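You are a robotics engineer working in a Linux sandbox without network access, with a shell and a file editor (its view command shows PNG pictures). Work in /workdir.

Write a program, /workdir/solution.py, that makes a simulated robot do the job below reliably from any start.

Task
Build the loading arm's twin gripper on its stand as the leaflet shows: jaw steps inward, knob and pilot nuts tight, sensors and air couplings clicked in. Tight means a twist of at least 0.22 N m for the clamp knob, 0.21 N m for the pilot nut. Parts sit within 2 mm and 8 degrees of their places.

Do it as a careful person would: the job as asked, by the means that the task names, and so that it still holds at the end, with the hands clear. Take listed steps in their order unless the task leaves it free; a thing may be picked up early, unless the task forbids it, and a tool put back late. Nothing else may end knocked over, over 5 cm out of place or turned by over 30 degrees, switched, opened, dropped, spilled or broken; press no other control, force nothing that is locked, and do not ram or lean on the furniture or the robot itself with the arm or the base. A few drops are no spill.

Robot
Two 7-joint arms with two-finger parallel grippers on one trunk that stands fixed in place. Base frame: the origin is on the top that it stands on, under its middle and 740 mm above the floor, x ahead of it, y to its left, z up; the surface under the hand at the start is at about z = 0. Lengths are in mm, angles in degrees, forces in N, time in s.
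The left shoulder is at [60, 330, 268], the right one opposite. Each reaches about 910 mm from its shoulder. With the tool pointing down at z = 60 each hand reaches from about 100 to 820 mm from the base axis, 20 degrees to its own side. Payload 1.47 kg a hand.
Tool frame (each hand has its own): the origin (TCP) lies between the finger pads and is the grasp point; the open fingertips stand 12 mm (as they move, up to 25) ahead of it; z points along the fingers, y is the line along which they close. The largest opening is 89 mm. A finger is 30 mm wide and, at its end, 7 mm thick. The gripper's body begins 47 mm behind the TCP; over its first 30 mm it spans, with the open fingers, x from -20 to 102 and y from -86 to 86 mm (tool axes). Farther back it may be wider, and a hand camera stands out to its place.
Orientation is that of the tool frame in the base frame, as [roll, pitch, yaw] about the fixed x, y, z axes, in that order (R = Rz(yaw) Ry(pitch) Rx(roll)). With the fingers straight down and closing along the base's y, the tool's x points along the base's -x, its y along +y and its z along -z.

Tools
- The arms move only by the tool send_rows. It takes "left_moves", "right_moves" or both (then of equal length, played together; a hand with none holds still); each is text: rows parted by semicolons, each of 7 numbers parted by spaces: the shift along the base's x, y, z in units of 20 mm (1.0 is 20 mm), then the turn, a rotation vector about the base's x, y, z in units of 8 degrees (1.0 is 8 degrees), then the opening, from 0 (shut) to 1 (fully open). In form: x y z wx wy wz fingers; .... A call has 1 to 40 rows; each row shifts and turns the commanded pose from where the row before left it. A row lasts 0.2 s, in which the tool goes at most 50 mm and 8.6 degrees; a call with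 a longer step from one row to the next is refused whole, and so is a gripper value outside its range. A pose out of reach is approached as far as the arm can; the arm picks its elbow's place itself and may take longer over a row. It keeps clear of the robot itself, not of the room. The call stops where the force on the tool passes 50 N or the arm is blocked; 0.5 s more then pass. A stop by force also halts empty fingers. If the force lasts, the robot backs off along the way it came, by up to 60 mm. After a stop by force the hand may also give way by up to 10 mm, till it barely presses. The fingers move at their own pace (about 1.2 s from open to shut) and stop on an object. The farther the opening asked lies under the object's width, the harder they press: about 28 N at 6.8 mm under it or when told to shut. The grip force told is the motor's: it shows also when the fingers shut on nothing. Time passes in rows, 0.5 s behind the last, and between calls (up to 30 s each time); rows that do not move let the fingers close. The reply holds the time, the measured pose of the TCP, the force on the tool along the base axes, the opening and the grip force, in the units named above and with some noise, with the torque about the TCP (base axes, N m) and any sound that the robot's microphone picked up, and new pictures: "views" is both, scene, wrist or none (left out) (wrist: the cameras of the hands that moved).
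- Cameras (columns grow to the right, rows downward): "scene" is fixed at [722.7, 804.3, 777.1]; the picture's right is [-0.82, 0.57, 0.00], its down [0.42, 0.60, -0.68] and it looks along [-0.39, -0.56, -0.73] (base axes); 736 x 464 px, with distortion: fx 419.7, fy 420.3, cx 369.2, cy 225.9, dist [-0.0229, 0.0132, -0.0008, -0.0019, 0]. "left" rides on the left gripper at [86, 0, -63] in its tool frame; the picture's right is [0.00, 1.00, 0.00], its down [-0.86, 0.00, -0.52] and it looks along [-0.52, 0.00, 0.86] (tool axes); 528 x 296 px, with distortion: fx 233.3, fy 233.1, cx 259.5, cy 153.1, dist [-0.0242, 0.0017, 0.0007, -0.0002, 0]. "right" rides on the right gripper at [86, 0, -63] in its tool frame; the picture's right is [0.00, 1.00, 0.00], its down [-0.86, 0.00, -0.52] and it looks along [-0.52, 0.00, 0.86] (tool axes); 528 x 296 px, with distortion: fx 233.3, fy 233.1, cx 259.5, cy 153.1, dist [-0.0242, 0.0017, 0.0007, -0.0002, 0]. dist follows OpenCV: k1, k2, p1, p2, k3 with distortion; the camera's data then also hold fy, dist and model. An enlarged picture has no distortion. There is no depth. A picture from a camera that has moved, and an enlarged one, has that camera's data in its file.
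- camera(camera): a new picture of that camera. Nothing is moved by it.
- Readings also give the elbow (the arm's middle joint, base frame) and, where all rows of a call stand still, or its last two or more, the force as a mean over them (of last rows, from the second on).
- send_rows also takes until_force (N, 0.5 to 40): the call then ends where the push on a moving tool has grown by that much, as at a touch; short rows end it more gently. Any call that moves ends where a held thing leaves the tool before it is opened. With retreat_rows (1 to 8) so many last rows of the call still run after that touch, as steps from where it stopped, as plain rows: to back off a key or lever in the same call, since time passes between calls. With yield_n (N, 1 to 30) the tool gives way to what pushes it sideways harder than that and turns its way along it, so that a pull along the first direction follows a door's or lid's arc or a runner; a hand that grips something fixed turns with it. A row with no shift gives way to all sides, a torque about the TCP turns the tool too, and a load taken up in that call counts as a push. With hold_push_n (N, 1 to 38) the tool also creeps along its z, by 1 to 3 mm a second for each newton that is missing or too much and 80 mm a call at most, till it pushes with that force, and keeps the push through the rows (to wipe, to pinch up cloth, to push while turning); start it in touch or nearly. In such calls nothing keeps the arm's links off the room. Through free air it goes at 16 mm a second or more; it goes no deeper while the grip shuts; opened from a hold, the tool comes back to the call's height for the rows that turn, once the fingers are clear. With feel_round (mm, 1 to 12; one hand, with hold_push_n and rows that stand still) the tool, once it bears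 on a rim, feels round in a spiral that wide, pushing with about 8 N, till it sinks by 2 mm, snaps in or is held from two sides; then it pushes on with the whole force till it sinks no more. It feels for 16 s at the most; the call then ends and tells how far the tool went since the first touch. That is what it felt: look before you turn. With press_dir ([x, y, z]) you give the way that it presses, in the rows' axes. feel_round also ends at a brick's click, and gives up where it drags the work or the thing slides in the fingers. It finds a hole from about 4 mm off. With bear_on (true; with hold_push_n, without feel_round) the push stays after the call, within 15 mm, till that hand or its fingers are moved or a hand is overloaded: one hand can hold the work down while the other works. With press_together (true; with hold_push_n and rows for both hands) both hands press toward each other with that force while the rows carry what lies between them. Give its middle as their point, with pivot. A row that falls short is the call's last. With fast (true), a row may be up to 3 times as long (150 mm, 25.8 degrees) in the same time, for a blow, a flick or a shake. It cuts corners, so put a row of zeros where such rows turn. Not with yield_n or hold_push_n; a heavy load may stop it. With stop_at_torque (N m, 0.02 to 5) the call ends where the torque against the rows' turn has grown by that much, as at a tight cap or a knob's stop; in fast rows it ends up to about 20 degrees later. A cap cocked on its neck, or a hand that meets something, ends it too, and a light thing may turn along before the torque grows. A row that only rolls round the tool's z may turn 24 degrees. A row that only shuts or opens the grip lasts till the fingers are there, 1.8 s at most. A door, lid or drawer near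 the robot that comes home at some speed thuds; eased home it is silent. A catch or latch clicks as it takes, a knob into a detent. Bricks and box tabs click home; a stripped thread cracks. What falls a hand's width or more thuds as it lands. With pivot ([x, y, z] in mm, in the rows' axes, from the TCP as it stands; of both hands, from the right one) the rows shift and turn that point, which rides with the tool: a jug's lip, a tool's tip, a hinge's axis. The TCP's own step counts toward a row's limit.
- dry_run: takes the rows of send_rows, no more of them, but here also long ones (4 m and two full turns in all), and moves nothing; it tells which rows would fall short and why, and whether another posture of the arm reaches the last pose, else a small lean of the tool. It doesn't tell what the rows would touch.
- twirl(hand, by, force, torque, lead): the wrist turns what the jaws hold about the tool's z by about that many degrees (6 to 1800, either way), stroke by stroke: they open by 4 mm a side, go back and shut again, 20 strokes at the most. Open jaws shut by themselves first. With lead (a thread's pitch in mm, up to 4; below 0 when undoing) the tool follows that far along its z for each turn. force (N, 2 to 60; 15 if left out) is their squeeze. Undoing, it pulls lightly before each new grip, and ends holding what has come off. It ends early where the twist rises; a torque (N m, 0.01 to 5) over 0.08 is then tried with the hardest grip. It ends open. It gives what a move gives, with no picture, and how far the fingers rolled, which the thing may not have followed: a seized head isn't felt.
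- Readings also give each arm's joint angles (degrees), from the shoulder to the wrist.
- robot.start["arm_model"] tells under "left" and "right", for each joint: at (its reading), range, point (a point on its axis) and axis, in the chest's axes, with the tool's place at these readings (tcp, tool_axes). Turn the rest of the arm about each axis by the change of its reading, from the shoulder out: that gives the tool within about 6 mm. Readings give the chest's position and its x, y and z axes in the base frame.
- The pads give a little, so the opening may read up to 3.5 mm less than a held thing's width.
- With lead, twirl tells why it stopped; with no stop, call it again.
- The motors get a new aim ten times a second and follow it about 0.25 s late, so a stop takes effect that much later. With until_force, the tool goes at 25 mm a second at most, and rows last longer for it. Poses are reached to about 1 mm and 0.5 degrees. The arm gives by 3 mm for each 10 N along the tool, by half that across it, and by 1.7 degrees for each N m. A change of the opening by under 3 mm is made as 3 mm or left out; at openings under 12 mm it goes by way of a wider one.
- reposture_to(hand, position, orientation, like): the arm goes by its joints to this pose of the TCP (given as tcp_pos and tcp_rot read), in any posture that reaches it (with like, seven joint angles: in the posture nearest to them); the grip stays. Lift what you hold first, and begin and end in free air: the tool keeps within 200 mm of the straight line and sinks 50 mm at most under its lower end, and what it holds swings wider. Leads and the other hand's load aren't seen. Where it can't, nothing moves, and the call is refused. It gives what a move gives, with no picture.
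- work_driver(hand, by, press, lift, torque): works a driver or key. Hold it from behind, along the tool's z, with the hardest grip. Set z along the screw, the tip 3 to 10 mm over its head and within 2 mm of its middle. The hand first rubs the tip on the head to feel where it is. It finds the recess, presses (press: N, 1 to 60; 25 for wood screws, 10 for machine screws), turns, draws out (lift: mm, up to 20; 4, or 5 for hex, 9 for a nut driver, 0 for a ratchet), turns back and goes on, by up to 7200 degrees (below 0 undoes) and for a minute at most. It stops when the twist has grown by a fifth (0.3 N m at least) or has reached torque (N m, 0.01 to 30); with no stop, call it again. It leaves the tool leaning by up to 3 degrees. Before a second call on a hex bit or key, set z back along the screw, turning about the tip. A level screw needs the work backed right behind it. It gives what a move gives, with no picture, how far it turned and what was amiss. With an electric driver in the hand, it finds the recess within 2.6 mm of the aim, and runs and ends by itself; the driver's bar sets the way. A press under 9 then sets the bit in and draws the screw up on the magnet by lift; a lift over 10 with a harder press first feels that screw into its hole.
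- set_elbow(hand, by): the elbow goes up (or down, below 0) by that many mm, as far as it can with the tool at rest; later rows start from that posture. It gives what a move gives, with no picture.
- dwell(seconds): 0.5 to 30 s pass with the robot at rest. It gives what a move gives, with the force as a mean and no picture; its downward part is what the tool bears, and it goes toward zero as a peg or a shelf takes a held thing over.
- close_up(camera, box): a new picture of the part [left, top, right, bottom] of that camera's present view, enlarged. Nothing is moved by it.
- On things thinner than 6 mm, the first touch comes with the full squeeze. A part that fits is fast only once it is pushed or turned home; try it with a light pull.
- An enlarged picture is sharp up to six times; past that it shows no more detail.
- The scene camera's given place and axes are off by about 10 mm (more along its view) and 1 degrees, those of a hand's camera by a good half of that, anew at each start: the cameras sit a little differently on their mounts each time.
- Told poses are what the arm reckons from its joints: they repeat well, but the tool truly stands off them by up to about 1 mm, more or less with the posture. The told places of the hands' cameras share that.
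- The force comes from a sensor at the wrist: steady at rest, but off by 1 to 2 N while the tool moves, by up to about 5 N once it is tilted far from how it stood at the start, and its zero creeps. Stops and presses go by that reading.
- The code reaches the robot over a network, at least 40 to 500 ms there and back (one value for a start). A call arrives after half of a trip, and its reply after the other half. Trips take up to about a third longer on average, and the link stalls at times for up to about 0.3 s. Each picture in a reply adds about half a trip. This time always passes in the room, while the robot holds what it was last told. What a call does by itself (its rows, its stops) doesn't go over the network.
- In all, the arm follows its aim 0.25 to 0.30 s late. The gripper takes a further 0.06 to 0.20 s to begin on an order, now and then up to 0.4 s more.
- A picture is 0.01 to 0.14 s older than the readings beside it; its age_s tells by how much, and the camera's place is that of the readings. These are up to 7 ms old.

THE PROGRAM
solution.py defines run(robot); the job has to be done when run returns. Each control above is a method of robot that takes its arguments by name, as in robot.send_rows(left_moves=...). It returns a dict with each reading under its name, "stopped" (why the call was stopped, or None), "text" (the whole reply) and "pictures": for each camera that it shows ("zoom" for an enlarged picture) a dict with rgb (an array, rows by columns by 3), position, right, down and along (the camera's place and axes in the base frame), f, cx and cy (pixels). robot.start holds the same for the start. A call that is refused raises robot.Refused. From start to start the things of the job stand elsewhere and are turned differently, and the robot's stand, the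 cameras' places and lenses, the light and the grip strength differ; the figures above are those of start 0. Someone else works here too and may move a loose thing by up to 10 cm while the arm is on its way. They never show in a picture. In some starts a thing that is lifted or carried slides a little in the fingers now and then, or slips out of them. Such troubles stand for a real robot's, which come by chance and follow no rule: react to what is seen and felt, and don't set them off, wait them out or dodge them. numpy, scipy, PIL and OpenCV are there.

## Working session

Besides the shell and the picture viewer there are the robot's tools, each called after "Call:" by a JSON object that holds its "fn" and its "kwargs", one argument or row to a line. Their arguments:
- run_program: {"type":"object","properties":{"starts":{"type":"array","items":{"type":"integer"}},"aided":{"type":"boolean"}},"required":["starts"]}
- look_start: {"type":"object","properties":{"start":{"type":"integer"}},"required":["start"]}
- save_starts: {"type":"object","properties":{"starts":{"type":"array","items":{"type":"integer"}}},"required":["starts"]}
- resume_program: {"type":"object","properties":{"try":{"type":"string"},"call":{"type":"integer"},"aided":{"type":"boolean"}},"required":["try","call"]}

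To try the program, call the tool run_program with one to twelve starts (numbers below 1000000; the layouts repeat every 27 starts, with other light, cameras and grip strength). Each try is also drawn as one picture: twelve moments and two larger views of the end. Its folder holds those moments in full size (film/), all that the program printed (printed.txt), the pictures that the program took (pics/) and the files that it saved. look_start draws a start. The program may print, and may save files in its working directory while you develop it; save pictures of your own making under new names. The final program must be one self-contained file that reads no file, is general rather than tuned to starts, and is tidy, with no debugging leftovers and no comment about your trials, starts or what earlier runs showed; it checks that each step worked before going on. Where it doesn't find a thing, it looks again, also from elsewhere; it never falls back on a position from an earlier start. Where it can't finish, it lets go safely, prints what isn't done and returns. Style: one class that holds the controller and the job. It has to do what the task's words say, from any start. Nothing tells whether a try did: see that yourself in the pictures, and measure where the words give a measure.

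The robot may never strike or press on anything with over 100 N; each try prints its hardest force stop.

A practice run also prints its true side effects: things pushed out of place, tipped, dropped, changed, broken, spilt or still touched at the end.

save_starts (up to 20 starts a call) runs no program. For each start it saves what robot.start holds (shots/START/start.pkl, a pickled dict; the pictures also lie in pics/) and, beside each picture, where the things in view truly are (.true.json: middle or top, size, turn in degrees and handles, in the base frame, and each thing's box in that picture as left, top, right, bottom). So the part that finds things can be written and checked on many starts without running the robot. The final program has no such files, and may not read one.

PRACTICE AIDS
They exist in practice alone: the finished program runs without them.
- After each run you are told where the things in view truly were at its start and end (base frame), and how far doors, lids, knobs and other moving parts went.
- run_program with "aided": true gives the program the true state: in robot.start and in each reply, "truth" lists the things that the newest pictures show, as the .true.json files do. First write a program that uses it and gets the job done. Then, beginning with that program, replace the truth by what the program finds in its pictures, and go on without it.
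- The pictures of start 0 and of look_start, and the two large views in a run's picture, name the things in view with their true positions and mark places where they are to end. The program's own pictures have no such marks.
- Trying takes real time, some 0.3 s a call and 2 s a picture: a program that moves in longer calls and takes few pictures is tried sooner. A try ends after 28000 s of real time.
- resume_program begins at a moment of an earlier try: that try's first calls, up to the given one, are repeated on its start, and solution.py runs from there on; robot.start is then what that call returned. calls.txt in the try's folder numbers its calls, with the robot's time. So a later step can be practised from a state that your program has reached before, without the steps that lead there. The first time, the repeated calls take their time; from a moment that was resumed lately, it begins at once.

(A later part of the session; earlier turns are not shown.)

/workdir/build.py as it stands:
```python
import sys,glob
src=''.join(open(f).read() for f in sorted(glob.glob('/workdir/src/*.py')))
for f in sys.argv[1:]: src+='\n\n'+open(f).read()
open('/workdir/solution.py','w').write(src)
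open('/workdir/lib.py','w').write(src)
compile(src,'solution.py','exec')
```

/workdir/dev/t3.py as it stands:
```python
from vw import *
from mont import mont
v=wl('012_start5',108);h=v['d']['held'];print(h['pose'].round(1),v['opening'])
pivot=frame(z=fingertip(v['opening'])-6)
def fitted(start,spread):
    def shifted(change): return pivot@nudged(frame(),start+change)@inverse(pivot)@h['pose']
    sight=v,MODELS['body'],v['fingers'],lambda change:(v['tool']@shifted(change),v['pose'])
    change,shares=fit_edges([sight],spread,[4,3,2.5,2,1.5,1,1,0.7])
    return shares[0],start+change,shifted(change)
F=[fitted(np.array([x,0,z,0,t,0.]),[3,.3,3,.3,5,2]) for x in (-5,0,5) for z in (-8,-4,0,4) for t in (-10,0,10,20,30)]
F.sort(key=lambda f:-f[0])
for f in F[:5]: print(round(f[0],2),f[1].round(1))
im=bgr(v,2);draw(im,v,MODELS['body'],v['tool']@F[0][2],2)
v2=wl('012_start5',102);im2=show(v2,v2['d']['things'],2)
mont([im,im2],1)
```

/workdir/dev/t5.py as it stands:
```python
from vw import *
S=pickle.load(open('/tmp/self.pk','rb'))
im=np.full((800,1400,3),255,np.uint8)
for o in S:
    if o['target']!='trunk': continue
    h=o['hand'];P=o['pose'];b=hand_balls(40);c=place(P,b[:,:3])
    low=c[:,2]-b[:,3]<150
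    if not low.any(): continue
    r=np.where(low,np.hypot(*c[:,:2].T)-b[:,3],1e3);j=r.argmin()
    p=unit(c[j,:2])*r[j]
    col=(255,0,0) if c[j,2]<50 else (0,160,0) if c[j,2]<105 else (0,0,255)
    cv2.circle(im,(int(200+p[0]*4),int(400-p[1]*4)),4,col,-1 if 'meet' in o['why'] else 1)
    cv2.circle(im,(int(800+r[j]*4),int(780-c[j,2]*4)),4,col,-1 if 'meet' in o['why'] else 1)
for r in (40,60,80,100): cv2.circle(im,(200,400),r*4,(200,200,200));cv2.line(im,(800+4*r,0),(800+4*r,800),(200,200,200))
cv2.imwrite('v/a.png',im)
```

Call:
{"fn": "run_program", "kwargs": {
  "starts": [70013,70028,54,61],
  "aided": true
}}

```text
start 70013: the program ran to its end; ended at 448 s after 132 calls; force stops 0; side effects: none; picture: runs/035_start70013/film.png
truly, at the start (base frame, mm): carrier bar middle [467.0, 170.0, 55.0], turned -135.0 degrees; gripper body middle [756.0, 409.0, 18.0], turned -168.0 degrees; wedge piston middle [378.0, 463.0, 23.0], turned -165.0 degrees; jaw cover middle [570.0, 395.0, 12.0], turned -57.0 degrees; stepped jaw middle [271.0, 320.0, 15.0], turned -56.0 degrees; stepped jaw middle [26.0, 223.0, 15.0], turned 155.0 degrees; stepped jaw middle [240.0, 378.0, 15.0], turned 66.0 degrees; gripper body middle [420.0, 534.0, 18.0], turned -118.0 degrees; wedge piston middle [360.0, 160.0, 23.0], turned 173.0 degrees; jaw cover middle [660.0, 347.0, 12.0], turned 85.0 degrees; stepped jaw middle [335.0, 363.0, 15.0], turned 157.0 degrees; stepped jaw middle [332.0, -42.0, 15.0], turned -156.0 degrees; stepped jaw middle [201.0, 270.0, 15.0], turned -178.0 degrees; clamp knob middle [94.0, 80.0, 16.0], turned 35.0 degrees; pilot nut middle [201.0, -97.0, 11.0], turned 98.0 degrees; jaw sensor middle [201.0, 187.0, 7.0], turned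 91.0 degrees
truly, at the end (base frame, mm): carrier bar middle [368.0, 269.0, 71.0], turned -135.0 degrees; gripper body middle [756.0, 409.0, 18.0], turned -168.0 degrees; wedge piston middle [378.0, 463.0, 23.0], turned -165.0 degrees; jaw cover middle [570.0, 395.0, 12.0], turned -57.0 degrees; stepped jaw middle [271.0, 320.0, 15.0], turned -56.0 degrees; stepped jaw middle [26.0, 223.0, 15.0], turned 155.0 degrees; stepped jaw middle [240.0, 378.0, 15.0], turned 66.0 degrees; gripper body middle [420.0, 534.0, 18.0], turned -118.0 degrees; wedge piston middle [360.0, 160.0, 23.0], turned 173.0 degrees; jaw cover middle [660.0, 347.0, 12.0], turned 85.0 degrees; stepped jaw middle [335.0, 363.0, 15.0], turned 157.0 degrees; stepped jaw middle [332.0, -42.0, 15.0], turned -156.0 degrees; stepped jaw middle [201.0, 270.0, 15.0], turned -178.0 degrees; clamp knob middle [368.0, 269.0, 56.0], turned -134.0 degrees; jaw sensor middle [201.0, 187.0, 7.0], turned 91.0 degrees; air coupling middle [303.0, -120.0, 8.0], turned -89.0 degrees
132 Not fitted: body, body, piston, piston, jaw, jaw, jaw, jaw, jaw, jaw, 
built 2 () t 447.0 real 671 cpu 102 MB 209

start 70028: the program ran to its end; ended at 439 s after 134 calls; force stops 0; side effects: none; picture: runs/035_start70028/film.png
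truly, at the start (base frame, mm): carrier bar middle [467.0, 170.0, 55.0], turned -135.0 degrees; gripper body middle [508.0, 678.0, 18.0], turned 47.0 degrees; wedge piston middle [420.0, 618.0, 23.0], turned 81.0 degrees; jaw cover middle [632.0, 427.0, 12.0], turned 134.0 degrees; stepped jaw middle [430.0, 217.0, 15.0], turned 126.0 degrees; stepped jaw middle [157.0, 88.0, 15.0], turned -175.0 degrees; stepped jaw middle [330.0, -54.0, 15.0], turned -73.0 degrees; gripper body middle [351.0, 455.0, 18.0], turned 176.0 degrees; wedge piston middle [592.0, 467.0, 23.0], turned 152.0 degrees; jaw cover middle [752.0, 439.0, 12.0], turned -130.0 degrees; stepped jaw middle [218.0, 258.0, 15.0], turned -118.0 degrees; stepped jaw middle [329.0, 113.0, 15.0], turned 55.0 degrees; stepped jaw middle [183.0, -129.0, 15.0], turned -79.0 degrees; clamp knob middle [149.0, 5.0, 16.0], turned -29.0 degrees; pilot nut middle [363.0, 162.0, 11.0], turned -172.0 degrees; jaw sensor middle [82.0, 104.0, 7.0], turned -139.0 degrees
truly, at the end (base frame, mm): carrier bar middle [368.0, 268.0, 71.0], turned -135.0 degrees; gripper body middle [508.0, 678.0, 18.0], turned 47.0 degrees; wedge piston middle [420.0, 618.0, 23.0], turned 81.0 degrees; jaw cover middle [632.0, 427.0, 12.0], turned 134.0 degrees; stepped jaw middle [430.0, 217.0, 15.0], turned 126.0 degrees; stepped jaw middle [157.0, 88.0, 15.0], turned -175.0 degrees; stepped jaw middle [330.0, -54.0, 15.0], turned -73.0 degrees; gripper body middle [351.0, 455.0, 18.0], turned 176.0 degrees; wedge piston middle [592.0, 467.0, 23.0], turned 152.0 degrees; jaw cover middle [752.0, 439.0, 12.0], turned -130.0 degrees; stepped jaw middle [218.0, 258.0, 15.0], turned -118.0 degrees; stepped jaw middle [329.0, 113.0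, 15.0], turned 55.0 degrees; stepped jaw middle [183.0, -129.0, 15.0], turned -79.0 degrees; clamp knob middle [368.0, 269.0, 56.0], turned -141.0 degrees; pilot nut middle [363.0, 162.0, 11.0], turned -172.0 degrees; jaw sensor middle [82.0, 104.0, 7.0], turned -139.0 degrees
134 Not fitted: body, body, piston, piston, jaw, jaw, jaw, jaw, jaw, jaw, 
built 2 () t 438.4 real 619 cpu 79 MB 209

start 54: the program ran to its end; ended at 473 s after 140 calls; force stops 0; side effects: none; picture: runs/035_start54/film.png
truly, at the start (base frame, mm): carrier bar middle [445.0, 119.0, 55.0], turned 43.0 degrees; gripper body middle [392.0, 383.0, 18.0], turned 23.0 degrees; wedge piston middle [705.0, 358.0, 23.0], turned -174.0 degrees; jaw cover middle [640.0, 296.0, 12.0], turned 132.0 degrees; stepped jaw middle [241.0, 255.0, 15.0], turned -127.0 degrees; stepped jaw middle [366.0, -135.0, 15.0], turned -35.0 degrees; stepped jaw middle [323.0, -251.0, 15.0], turned -180.0 degrees; gripper body middle [318.0, 303.0, 18.0], turned -87.0 degrees; wedge piston middle [516.0, 381.0, 23.0], turned 125.0 degrees; jaw cover middle [583.0, 548.0, 12.0], turned 61.0 degrees; stepped jaw middle [197.0, 216.0, 15.0], turned 92.0 degrees; stepped jaw middle [314.0, -170.0, 15.0], turned -127.0 degrees; clamp knob middle [100.0, -204.0, 16.0], turned 79.0 degrees; jaw sensor middle [327.0, -73.0, 7.0], turned -145.0 degrees; air coupling middle [165.0, 294.0, 8.0], turned -151.0 degrees; pilot nut middle [164.0, -5.0, 11.0], turned 159.0 degrees
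truly, at the end (base frame, mm): carrier bar middle [368.0, 198.0, 71.0], turned -135.0 degrees; gripper body middle [392.0, 383.0, 18.0], turned 23.0 degrees; wedge piston middle [705.0, 358.0, 23.0], turned -174.0 degrees; jaw cover middle [640.0, 296.0, 12.0], turned 132.0 degrees; stepped jaw middle [241.0, 255.0, 15.0], turned -127.0 degrees; stepped jaw middle [366.0, -135.0, 15.0], turned -35.0 degrees; stepped jaw middle [323.0, -251.0, 15.0], turned -180.0 degrees; gripper body middle [318.0, 303.0, 18.0], turned -87.0 degrees; wedge piston middle [516.0, 381.0, 23.0], turned 125.0 degrees; jaw cover middle [583.0, 548.0, 12.0], turned 61.0 degrees; stepped jaw middle [77.0, -57.0, 15.0], turned 92.0 degrees; stepped jaw middle [197.0, 216.0, 15.0], turned 92.0 degrees; stepped jaw middle [314.0, -170.0, 15.0], turned -127.0 degrees; clamp knob middle [368.0, 198.0, 56.0], turned 164.0 degrees; jaw sensor middle [327.0, -73.0, 7.0], turned -145.0 degrees; air coupling middle [165.0, 294.0, 8.0], turned -151.0 degrees
140 Not fitted: body, body, piston, piston, jaw, jaw, jaw, jaw, jaw, jaw, 
built 2 () t 472.2 real 718 cpu 104 MB 204

start 61: the program ran to its end; ended at 477 s after 144 calls; force stops 0; side effects: none; picture: runs/035_start61/film.png
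truly, at the start (base frame, mm): carrier bar middle [467.0, -170.0, 55.0], turned -45.0 degrees; gripper body middle [176.0, -232.0, 18.0], turned -90.0 degrees; wedge piston middle [47.0, -102.0, 23.0], turned -73.0 degrees; jaw cover middle [280.0, 23.0, 12.0], turned -174.0 degrees; stepped jaw middle [729.0, -226.0, 15.0], turned -117.0 degrees; stepped jaw middle [256.0, -499.0, 15.0], turned 104.0 degrees; stepped jaw middle [552.0, -372.0, 15.0], turned 121.0 degrees; gripper body middle [367.0, -383.0, 18.0], turned -20.0 degrees; wedge piston middle [186.0, -20.0, 23.0], turned 124.0 degrees; jaw cover middle [175.0, 136.0, 12.0], turned 20.0 degrees; stepped jaw middle [548.0, -478.0, 15.0], turned -71.0 degrees; stepped jaw middle [648.0, -267.0, 15.0], turned 140.0 degrees; stepped jaw middle [349.0, -494.0, 15.0], turned 164.0 degrees; clamp knob middle [802.0, -271.0, 16.0], turned 76.0 degrees; pilot nut middle [616.0, -545.0, 11.0], turned 127.0 degrees; jaw sensor middle [764.0, -369.0, 7.0], turned -32.0 degrees
truly, at the end (base frame, mm): carrier bar middle [368.0, -269.0, 71.0], turned -45.0 degrees; gripper body middle [176.0, -232.0, 18.0], turned -90.0 degrees; wedge piston middle [47.0, -102.0, 23.0], turned -73.0 degrees; jaw cover middle [280.0, 23.0, 12.0], turned -174.0 degrees; stepped jaw middle [729.0, -226.0, 15.0], turned -117.0 degrees; stepped jaw middle [256.0, -499.0, 15.0], turned 104.0 degrees; stepped jaw middle [552.0, -372.0, 15.0], turned 121.0 degrees; gripper body middle [367.0, -383.0, 18.0], turned -20.0 degrees; wedge piston middle [186.0, -20.0, 23.0], turned 124.0 degrees; jaw cover middle [175.0, 136.0, 12.0], turned 20.0 degrees; stepped jaw middle [548.0, -478.0, 15.0], turned -71.0 degrees; stepped jaw middle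 [648.0, -267.0, 15.0], turned 140.0 degrees; stepped jaw middle [349.0, -494.0, 15.0], turned 164.0 degrees; clamp knob middle [368.0, -269.0, 56.0], turned -132.0 degrees; pilot nut middle [616.0, -545.0, 11.0], turned 127.0 degrees; jaw sensor middle [764.0, -369.0, 7.0], turned -32.0 degrees
144 Not fitted: body, body, piston, piston, jaw, jaw, jaw, jaw, jaw, jaw, 
built 2 () t 476.1 real 713 cpu 109 MB 210
```

```bash
cd /workdir && ./py build.py && grep -c "class Dev" solution.py; awk 'length>120' solution.py | wc -l; diff solution.py solution_029.py; wc -l solution.py; grep -A4 SEAT runs/035_*/log.txt | head -60; cat /tmp/t3.py; cat /tmp/t5.py
```

```text
0
0
2198,2200c2198
<         for force in (5, 7, 9):
<             if self.short_of(tool) > THREAD_TOP + 1.2:
<                 self.go(raised(tool, THREAD_TOP), 1.5, until_force=force)
---
>         self.go(raised(tool, THREAD_TOP), 1.5, until_force=5)
2354 solution.py
runs/035_start54/log.txt:82 170 SEAT [361.6 191.9  55.7] lean 0
runs/035_start54/log.txt-83 171  . send_ 1  [361.5 191.6  89.5] F [0.2, 0.1, -5.8] w 57.9 J3 1 J7 -110 E1 
runs/035_start54/log.txt-84 176  . send_ 17 {'until_force': 12} [361.5 192.   56.2] F [0.9, 0.1, -5.8] w 57.9 J3 1 J7 -110 E1 ['stopped in row 16 (left hand): force']
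runs/035_start54/log.txt-85 177  . send_ 1  [361.7 191.9  56.5] F [0.2, 0.2, 0.2] w 67.8 J3 1 J7 -110 E1 
runs/035_start54/log.txt-86 179  . send_ 5  [361.6 192.2 116.2] F [0.2, 0.2, 0.3] w 67.8 J3 1 J7 -110 E1 
--
runs/035_start54/log.txt:128 277 SEAT [367.8 198.1  76.6] lean 0
runs/035_start54/log.txt-129 280  . send_ 7 {'until_force': 5} [367.6 198.   90.9] F [-0.3, 0.5, 0.4] w 35.2 J3 -16 J7 -2 E18 ['stopped in row 7 (left hand): force']
runs/035_start54/log.txt-130 281  . send_ 2 {'until_force': 7} [367.7 198.   90.9] F [-2.3, 1.4, 5.5] w 35.2 J3 -16 J7 -2 E18 
runs/035_start54/log.txt-131 282  . send_ 1 {'until_force': 9} [367.6 198.   90.8] F [-2.4, 1.3, 5.1] w 35.2 J3 -16 J7 -2 E18 
runs/035_start54/log.txt-132 285  . send_ 11  [367.4 197.4  88.8] F [-1.6, -1.8, -1.3] w 35.2 J3 -5 J7 75 E5 
--
runs/035_start61/log.txt:92 186 SEAT [ 374.7 -275.4   56.1] lean 0
runs/035_start61/log.txt-93 187  . send_ 1  [ 374.6 -276.2   90.5] F [0.1, -0.1, -6.1] w 58.1 J3 -1 J7 54 E2 
runs/035_start61/log.txt-94 192  . send_ 17 {'until_force': 12} [ 374.6 -275.5   57. ] F [0.6, 0.4, -6.0] w 58.1 J3 -1 J7 55 E0 ['stopped in row 17 (right hand): force']
runs/035_start61/log.txt-95 193  . send_ 1  [ 375.1 -275.6   57. ] F [-0.2, -0.3, 0.0] w 68.0 J3 -1 J7 54 E1 
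runs/035_start61/log.txt-96 195  . send_ 5  [ 374.7 -275.4  116.5] F [0.0, -0.3, -0.3] w 68.0 J3 0 J7 55 E1 
--
runs/035_start61/log.txt:132 286 SEAT [ 368.7 -269.    76.9] lean 0
runs/035_start61/log.txt-133 288  . send_ 7 {'until_force': 5} [ 368.3 -269.3   91.8] F [-0.8, -0.6, 0.3] w 34.6 J3 5 J7 -6 E7 ['stopped in row 7 (right hand): force']
runs/035_start61/log.txt-134 290  . send_ 3 {'until_force': 7} [ 368.3 -269.2   91.6] F [-2.7, -0.8, 5.2] w 34.6 J3 5 J7 -5 E7 
runs/035_start61/log.txt-135 291  . send_ 1 {'until_force': 9} [ 368.2 -269.2   91.5] F [-2.7, -0.9, 5.3] w 34.6 J3 5 J7 -5 E7 
runs/035_start61/log.txt-136 294  . send_ 10  [ 368.3 -269.3   88.5] F [-1.9, -3.0, -1.3] w 34.6 J3 -5 J7 -72 E7 
--
runs/035_start70013/log.txt:91 185 SEAT [360.6 262.7  54.9] lean 0
runs/035_start70013/log.txt-92 186  . send_ 1  [360.6 262.8  88.9] F [-0.4, -0.2, -6.0] w 57.9 J3 14 J7 -127 E21 
runs/035_start70013/log.txt-93 190  . send_ 17 {'until_force': 12} [360.8 262.8  55.7] F [-0.3, -0.4, -4.8] w 57.9 J3 14 J7 -126 E13 ['stopped in row 17 (left hand): force']
runs/035_start70013/log.txt-94 192  . send_ 1  [360.8 262.8  55.7] F [-0.1, -0.1, -0.4] w 67.8 J3 14 J7 -126 E13 
runs/035_start70013/log.txt-95 194  . send_ 5  [360.3 262.4 115.8] F [0.2, -0.2, 0.1] w 67.8 J3 12 J7 -127 E24 
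--
runs/035_start70013/log.txt:122 256 SEAT [366.7 269.4  75.9] lean 0
runs/035_start70013/log.txt-123 258  . send_ 7 {'until_force': 5} [366.4 269.6  87.9] F [0.3, 0.4, -0.5] w 35.2 J3 -4 J7 -2 E6 
runs/035_start70013/log.txt-124 261  . send_ 11  [366.5 269.   87.7] F [0.4, -0.9, -0.8] w 35.2 J3 8 J7 72 E11 
runs/035_start70013/log.txt-125 329  . twirl 1 {'by': 1800, 'force': 20, 'torque': 0.3, 'lead': 1.5} [367.3 269.6  84.4] F [0.7, -0.2, 0.0] w 53.1 J3 -65 J7 -175 E142 ['fingers rolled: 1180.0', 'strokes: 7']
runs/035_start70013/log.txt-126 330  . send_ 1 {'until_force': 6} [367.5 269.4  82.7] F [0.5, -0.2, 0.0] w 53.1 J3 -67 J7 -174 E147 
--
runs/035_start70028/log.txt:91 185 SEAT [361.8 261.3  55.3] lean 0
runs/035_start70028/log.txt-92 186  . send_ 1  [361.5 261.2  88.5] F [-0.4, 0.0, -6.1] w 58.1 J3 -40 J7 -104 E68 
runs/035_start70028/log.txt-93 190  . send_ 17 {'until_force': 12} [362.3 262.2  56.4] F [0.6, 0.7, -5.9] w 58.1 J3 -44 J7 -108 E48 ['stopped in row 17 (left hand): force']
runs/035_start70028/log.txt-94 192  . send_ 1  [361.6 261.   56.6] F [-0.4, 0.3, 0.2] w 68.0 J3 -44 J7 -108 E48 
runs/035_start70028/log.txt-95 194  . send_ 5  [361.6 260.9 116.8] F [-0.2, -0.1, 0.0] w 68.0 J3 -37 J7 -104 E81 
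--
runs/035_start70028/log.txt:122 247 SEAT [368.4 268.2  77.6] lean 0
runs/035_start70028/log.txt-123 249  . send_ 7 {'until_force': 5} [369.  267.9  92.1] F [-0.9, 0.6, 0.1] w 36.1 J3 -10 J7 0 E14 ['stopped in row 7 (left hand): force']
runs/035_start70028/log.txt-124 250  . send_ 2 {'until_force': 7} [368.1 268.   91.9] F [-1.9, 1.4, 3.7] w 36.1 J3 -10 J7 0 E14 
runs/035_start70028/log.txt-125 251  . send_ 1 {'until_force': 9} [368.  268.1  91.7] F [-2.7, 1.4, 4.6] w 36.1 J3 -10 J7 0 E14 
runs/035_start70028/log.txt-126 254  . send_ 11  [367.8 267.5  90.2] F [-1.3, -3.0, -0.1] w 36.1 J3 3 J7 73 E4 
import cv2,glob,numpy as np
ims=[]
for s in (70011,70013,70014,70015,70016,70018,70020,70021,70022,70028,70030,70035):
    f=sorted(glob.glob(f'runs/030_start{s}/film/*.png'))[-1]
    im=cv2.imread(f);b,g,r=[im[:,:,i].astype(int) for i in range(3)]
    red=((r>1.7*g)&(r>1.7*b)&(r>70)).astype(np.uint8);blue=((b>1.35*r)&(b>g)&(b>50)).astype(np.uint8)
    sc=cv2.blur(blue.astype(np.float32),(61,61))*cv2.blur(red.astype(np.float32),(61,61))
    y,x=np.unravel_index(sc.argmax(),sc.shape)
    ys,xs=np.nonzero(blue[max(y-80,0):y+80,max(x-90,0):x+90]);
    y=int(np.median(ys))+max(y-80,0);x=int(np.median(xs))+max(x-90,0)
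    p=cv2.copyMakeBorder(im,100,100,100,100,0)[y+100-70:y+100+60,x+100-85:x+100+85]
    p=cv2.resize(p,None,fx=2.6,fy=2.6,interpolation=cv2.INTER_CUBIC);p=(255*(p/255.)**.75).astype(np.uint8);cv2.putText(p,str(s),(3,18),0,.7,(0,0,255),2);ims.append(p)
print(im.shape)
cv2.imwrite('v/ends.png',np.vstack([np.hstack(ims[i:i+4]) for i in range(0,12,4)]))
from pv import *
BAR={70011:(368,198,-135),70013:(368,269,-135),70014:(368,-269,-45),70015:(368,198,-135),70016:(368,268,-135),70018:(368,-269,-45),70020:(368,198,-135),70021:(368,198,-135),70022:(368,198,-135),70028:(368,269,-135),70030:(297,198,-135),70035:(368,268,-135)}
ims=[]
for s,(x,y,yaw) in BAR.items():
    run=f'030_start{s}';stand=frame(x,y,0,0,0,yaw);row=[]
    solids=MODELS['stand']+[dict(o,pose=seat@o['pose']) for k,seat in STEPS[:16] for o in MODELS[k]]
    for kind,seat in STEPS[16:18]:
        p=place(stand@seat,[0,0,12]);best=None
        for n in pn(run)[::-1]:
            v=pview(run,n,13);loc=place(inverse(v['pose']),p);px=pixels(v,loc);h,w=v['rgb'].shape[:2]
            if 40<loc[2]<215 and 30<px[0]<w-30 and 30<px[1]<h-30: best=(n,v,px,loc[2]);break
        n,v,px,d=best;r=int(v['f']*20/d)
        im=cv2.copyMakeBorder(bgr(v,1,.6),r,r,r,r,0)[int(px[1]):int(px[1])+2*r,int(px[0]):int(px[0])+2*r]
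        im=cv2.resize(im,(220,220),interpolation=cv2.INTER_CUBIC)[::-1,::-1].copy();cv2.putText(im,'%d/%d'%(s,n),(3,14),0,.5,(0,0,255),2);ims.append(im)
cv2.imwrite('v/a.png',np.vstack([np.hstack(ims[i:i+8]) for i in range(0,24,8)]))
```

```bash
cd /workdir && sed -n 2175,2245p solution.py; grep -n "THREAD_TOP" solution.py; for s in 54 61 70028; do echo == $s; grep -A10 "SEAT" runs/035_start$s/log.txt | tail -11; done
```

```text
            if not twist:
                self.press(12, feel_round=3)
                if self.lower(pose_of(np.r_[self.tool()[:2, 3], tool[2, 3]], tool[:3, :3]), 14):
                    return
        raise Setback(f'the {kind} does not go home')

    def slot_home(self, kind, tool):
        """Lowers the held jaw into its slot, shifting it across where it lands on the rim and along on the pin."""
        axes, shift = (tool @ self.held['pose'])[:3, :2], np.zeros(2)
        trials = [itertools.cycle(step * np.array([1, -1, 0, 2, -2])) for step in (1.0, 0.75)]
        for _ in range(12):
            aim = frame(*axes @ shift) @ tool
            self.follow([raised(aim, min(self.short_of(tool) + 3, ENTRY[kind] + 5))] * 3)
            if self.lower(aim, 10):
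                return
            if self.short_of(tool) < 0:
                break
            on_rim = int(self.short_of(tool) > 8.7)
            shift[on_rim] = next(trials[on_rim])
        raise Setback(f'the {kind} does not go home')

    def screw_home(self, kind, tool):
        """Sets the held part on its thread and turns it till it is tight; takes it off if it does not get so."""
        for force in (5, 7, 9):
            if self.short_of(tool) > THREAD_TOP + 1.2:
                self.go(raised(tool, THREAD_TOP), 1.5, until_force=force)
        if self.short_of(tool) > ENTRY[kind] + 2.5:
            raise Setback(f'the {kind} does not meet its thread')
        terms = arm_terms(self.hand, self.aim[self.hand], self.joints()[6])
        self.follow(sweep(self.hand, terms, np.r_[terms[:5], max(terms[5], 75)]))
        held, self.held, turns = self.held, None, 0.0
        for _ in range(6):
            reply = self.twirl(kind, 1800, torque=TWIST, lead=LEAD)
            turns += reply.get('fingers rolled', 0) / 360
            if 'torque asked' in (reply['stopped'] or ''):
                if turns > FEWEST_TURNS:
                    return
                break
            height = max(THREAD_TOP - LEAD * turns, 1)
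            self.go(pose_of(raised(tool, height)[:3, 3], self.aim[self.hand][:3, :3]), until_force=6)
        for _ in range(4):
            self.twirl(kind, -1800, lead=-LEAD)
            if self.width() < held['width'] + 3:
                self.held, self.opening[self.hand] = held, 0
                break
        raise Setback(f'the {kind} does not run down its thread and get tight')

    def twirl(self, kind, by, **options):
        reply = self.call('twirl', hand=self.hand, by=by, force=20, **options)
        self.reset_aim()
        self.opening[self.hand] = self.width()
        if self.width() < 10:
            self.lose(kind, 'has come off its thread')
        return reply

    def push_straight(self, rest):
        """Pushes down ever harder till a plug snaps in, making up for the arm's give to the side, and eases off."""
        start, drift = self.tool(), np.zeros(3)
        for _ in range(10):
            if self.clicked or not self.send([frame(*-drift[:2], -3.5) @ self.aim[self.hand]] * 4):
                break
            load = self.force() - rest
            if load[2] > PLUG_PUSH:
                break
            drift = drift / 2 + self.tool()[:3, 3] - start[:3, 3] - ARM_GIVE * load
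        self.send([pose_of(self.tool()[:3, 3], self.aim[self.hand][:3, :3])] * 2)

    def click_home(self, kind, tool):
        """Pushes the held plug till it snaps in; one that slides in the pads instead is left to be taken anew."""
        rest = self.force()
        self.go(raised(tool, -2), 1.5, until_force=8)
1394:THREAD_TOP = 11.8           # how far over its seat a nut or knob is let go, just clear of its thread
2199:            if self.short_of(tool) > THREAD_TOP + 1.2:
2200:                self.go(raised(tool, THREAD_TOP), 1.5, until_force=force)
2213:            height = max(THREAD_TOP - LEAD * turns, 1)
== 54
128 277 SEAT [367.8 198.1  76.6] lean 0
129 280  . send_ 7 {'until_force': 5} [367.6 198.   90.9] F [-0.3, 0.5, 0.4] w 35.2 J3 -16 J7 -2 E18 ['stopped in row 7 (left hand): force']
130 281  . send_ 2 {'until_force': 7} [367.7 198.   90.9] F [-2.3, 1.4, 5.5] w 35.2 J3 -16 J7 -2 E18 
131 282  . send_ 1 {'until_force': 9} [367.6 198.   90.8] F [-2.4, 1.3, 5.1] w 35.2 J3 -16 J7 -2 E18 
132 285  . send_ 11  [367.4 197.4  88.8] F [-1.6, -1.8, -1.3] w 35.2 J3 -5 J7 75 E5 
133 353  . twirl 1 {'by': 1800, 'force': 20, 'torque': 0.3, 'lead': 1.5} [368.2 197.6  85.3] F [0.2, 0.3, 0.4] w 53.1 J3 -59 J7 -175 E-1 ['fingers rolled: 1170.0', 'strokes: 7']
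134 354  . send_ 1 {'until_force': 6} [367.3 197.9  82.8] F [0.3, 0.2, 0.2] w 53.1 J3 -59 J7 -175 E-1 
135 421  . twirl 1 {'by': 1800, 'force': 20, 'torque': 0.3, 'lead': 1.5} [367.6 197.9  79.5] F [0.2, 0.2, 0.3] w 51.8 J3 -61 J7 -175 E-1 ['fingers rolled: 900.0', 'strokes: 6']
136 422  . send_ 1 {'until_force': 6} [368.1 198.7  80.5] F [0.3, 0.0, 0.2] w 51.8 J3 -63 J7 -174 E-1 
137 469  . twirl 1 {'by': 1800, 'force': 20, 'torque': 0.3, 'lead': 1.5} [367.8 197.5  79. ] F [0.2, 0.2, 0.4] w 51.8 J3 -27 J7 -28 E25 ['fingers rolled: 362.0', 'strokes: 5', 'stopped: the twist at the wrist rose to the torque asked for']
138 470  . send_ 1  [367.8 197.5  79. ] F [0.1, 0.2, 0.5] w 51.8 J3 -27 J7 -28 E25 
== 61
132 286 SEAT [ 368.7 -269.    76.9] lean 0
133 288  . send_ 7 {'until_force': 5} [ 368.3 -269.3   91.8] F [-0.8, -0.6, 0.3] w 34.6 J3 5 J7 -6 E7 ['stopped in row 7 (right hand): force']
134 290  . send_ 3 {'until_force': 7} [ 368.3 -269.2   91.6] F [-2.7, -0.8, 5.2] w 34.6 J3 5 J7 -5 E7 
135 291  . send_ 1 {'until_force': 9} [ 368.2 -269.2   91.5] F [-2.7, -0.9, 5.3] w 34.6 J3 5 J7 -5 E7 
136 294  . send_ 10  [ 368.3 -269.3   88.5] F [-1.9, -3.0, -1.3] w 34.6 J3 -5 J7 -72 E7 
137 361  . twirl 1 {'by': 1800, 'force': 20, 'torque': 0.3, 'lead': 1.5} [ 367.6 -268.8   85.3] F [-0.2, -0.3, -0.1] w 52.1 J3 50 J7 175 E-1 ['fingers rolled: 1170.0', 'strokes: 7']
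138 362  . send_ 1 {'until_force': 6} [ 369.2 -269.4   84.1] F [-0.2, -0.4, 0.1] w 52.1 J3 50 J7 175 E-1 
139 426  . twirl 1 {'by': 1800, 'force': 20, 'torque': 0.3, 'lead': 1.5} [ 368.5 -267.7   81.2] F [0.2, -0.1, -0.4] w 52.1 J3 51 J7 175 E-1 ['fingers rolled: 900.0', 'strokes: 6']
140 427  . send_ 1 {'until_force': 6} [ 368.  -269.2   80. ] F [0.2, 0.2, 0.0] w 52.1 J3 53 J7 174 E-1 
141 473  . twirl 1 {'by': 1800, 'force': 20, 'torque': 0.3, 'lead': 1.5} [ 368.5 -268.8   79.2] F [0.0, -0.1, -0.1] w 52.1 J3 21 J7 31 E27 ['fingers rolled: 363.0', 'strokes: 5', 'stopped: the twist at the wrist rose to the torque asked for']
142 474  . send_ 1  [ 368.5 -268.8   79.2] F [-0.2, -0.2, -0.3] w 52.1 J3 21 J7 31 E27 
== 70028
122 247 SEAT [368.4 268.2  77.6] lean 0
123 249  . send_ 7 {'until_force': 5} [369.  267.9  92.1] F [-0.9, 0.6, 0.1] w 36.1 J3 -10 J7 0 E14 ['stopped in row 7 (left hand): force']
124 250  . send_ 2 {'until_force': 7} [368.1 268.   91.9] F [-1.9, 1.4, 3.7] w 36.1 J3 -10 J7 0 E14 
125 251  . send_ 1 {'until_force': 9} [368.  268.1  91.7] F [-2.7, 1.4, 4.6] w 36.1 J3 -10 J7 0 E14 
126 254  . send_ 11  [367.8 267.5  90.2] F [-1.3, -3.0, -0.1] w 36.1 J3 3 J7 73 E4 
127 321  . twirl 1 {'by': 1800, 'force': 20, 'torque': 0.3, 'lead': 1.5} [368.7 269.6  86.4] F [-0.5, 0.0, 0.0] w 53.9 J3 -66 J7 -175 E150 ['fingers rolled: 1180.0', 'strokes: 7']
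128 322  . send_ 1 {'until_force': 6} [368.3 267.9  84.8] F [-0.4, 0.1, -0.1] w 53.9 J3 -67 J7 -174 E154 
129 387  . twirl 1 {'by': 1800, 'force': 20, 'torque': 0.3, 'lead': 1.5} [368.5 269.   82.9] F [-0.4, 0.1, 0.5] w 53.9 J3 -53 J7 -175 E-1 ['fingers rolled: 890.0', 'strokes: 6']
130 388  . send_ 1 {'until_force': 6} [368.  267.8  80.8] F [-0.3, 0.3, 0.5] w 53.9 J3 -55 J7 -174 E-1 
131 436  . twirl 1 {'by': 1800, 'force': 20, 'torque': 0.3, 'lead': 1.5} [369.1 268.5  79.8] F [-0.2, 0.3, 0.4] w 53.9 J3 -13 J7 12 E16 ['fingers rolled: 388.0', 'strokes: 5', 'stopped: the twist at the wrist rose to the torque asked for']
132 437  . send_ 1  [369.1 268.5  79.8] F [0.1, 0.3, 0.5] w 53.9 J3 -13 J7 12 E16 
```

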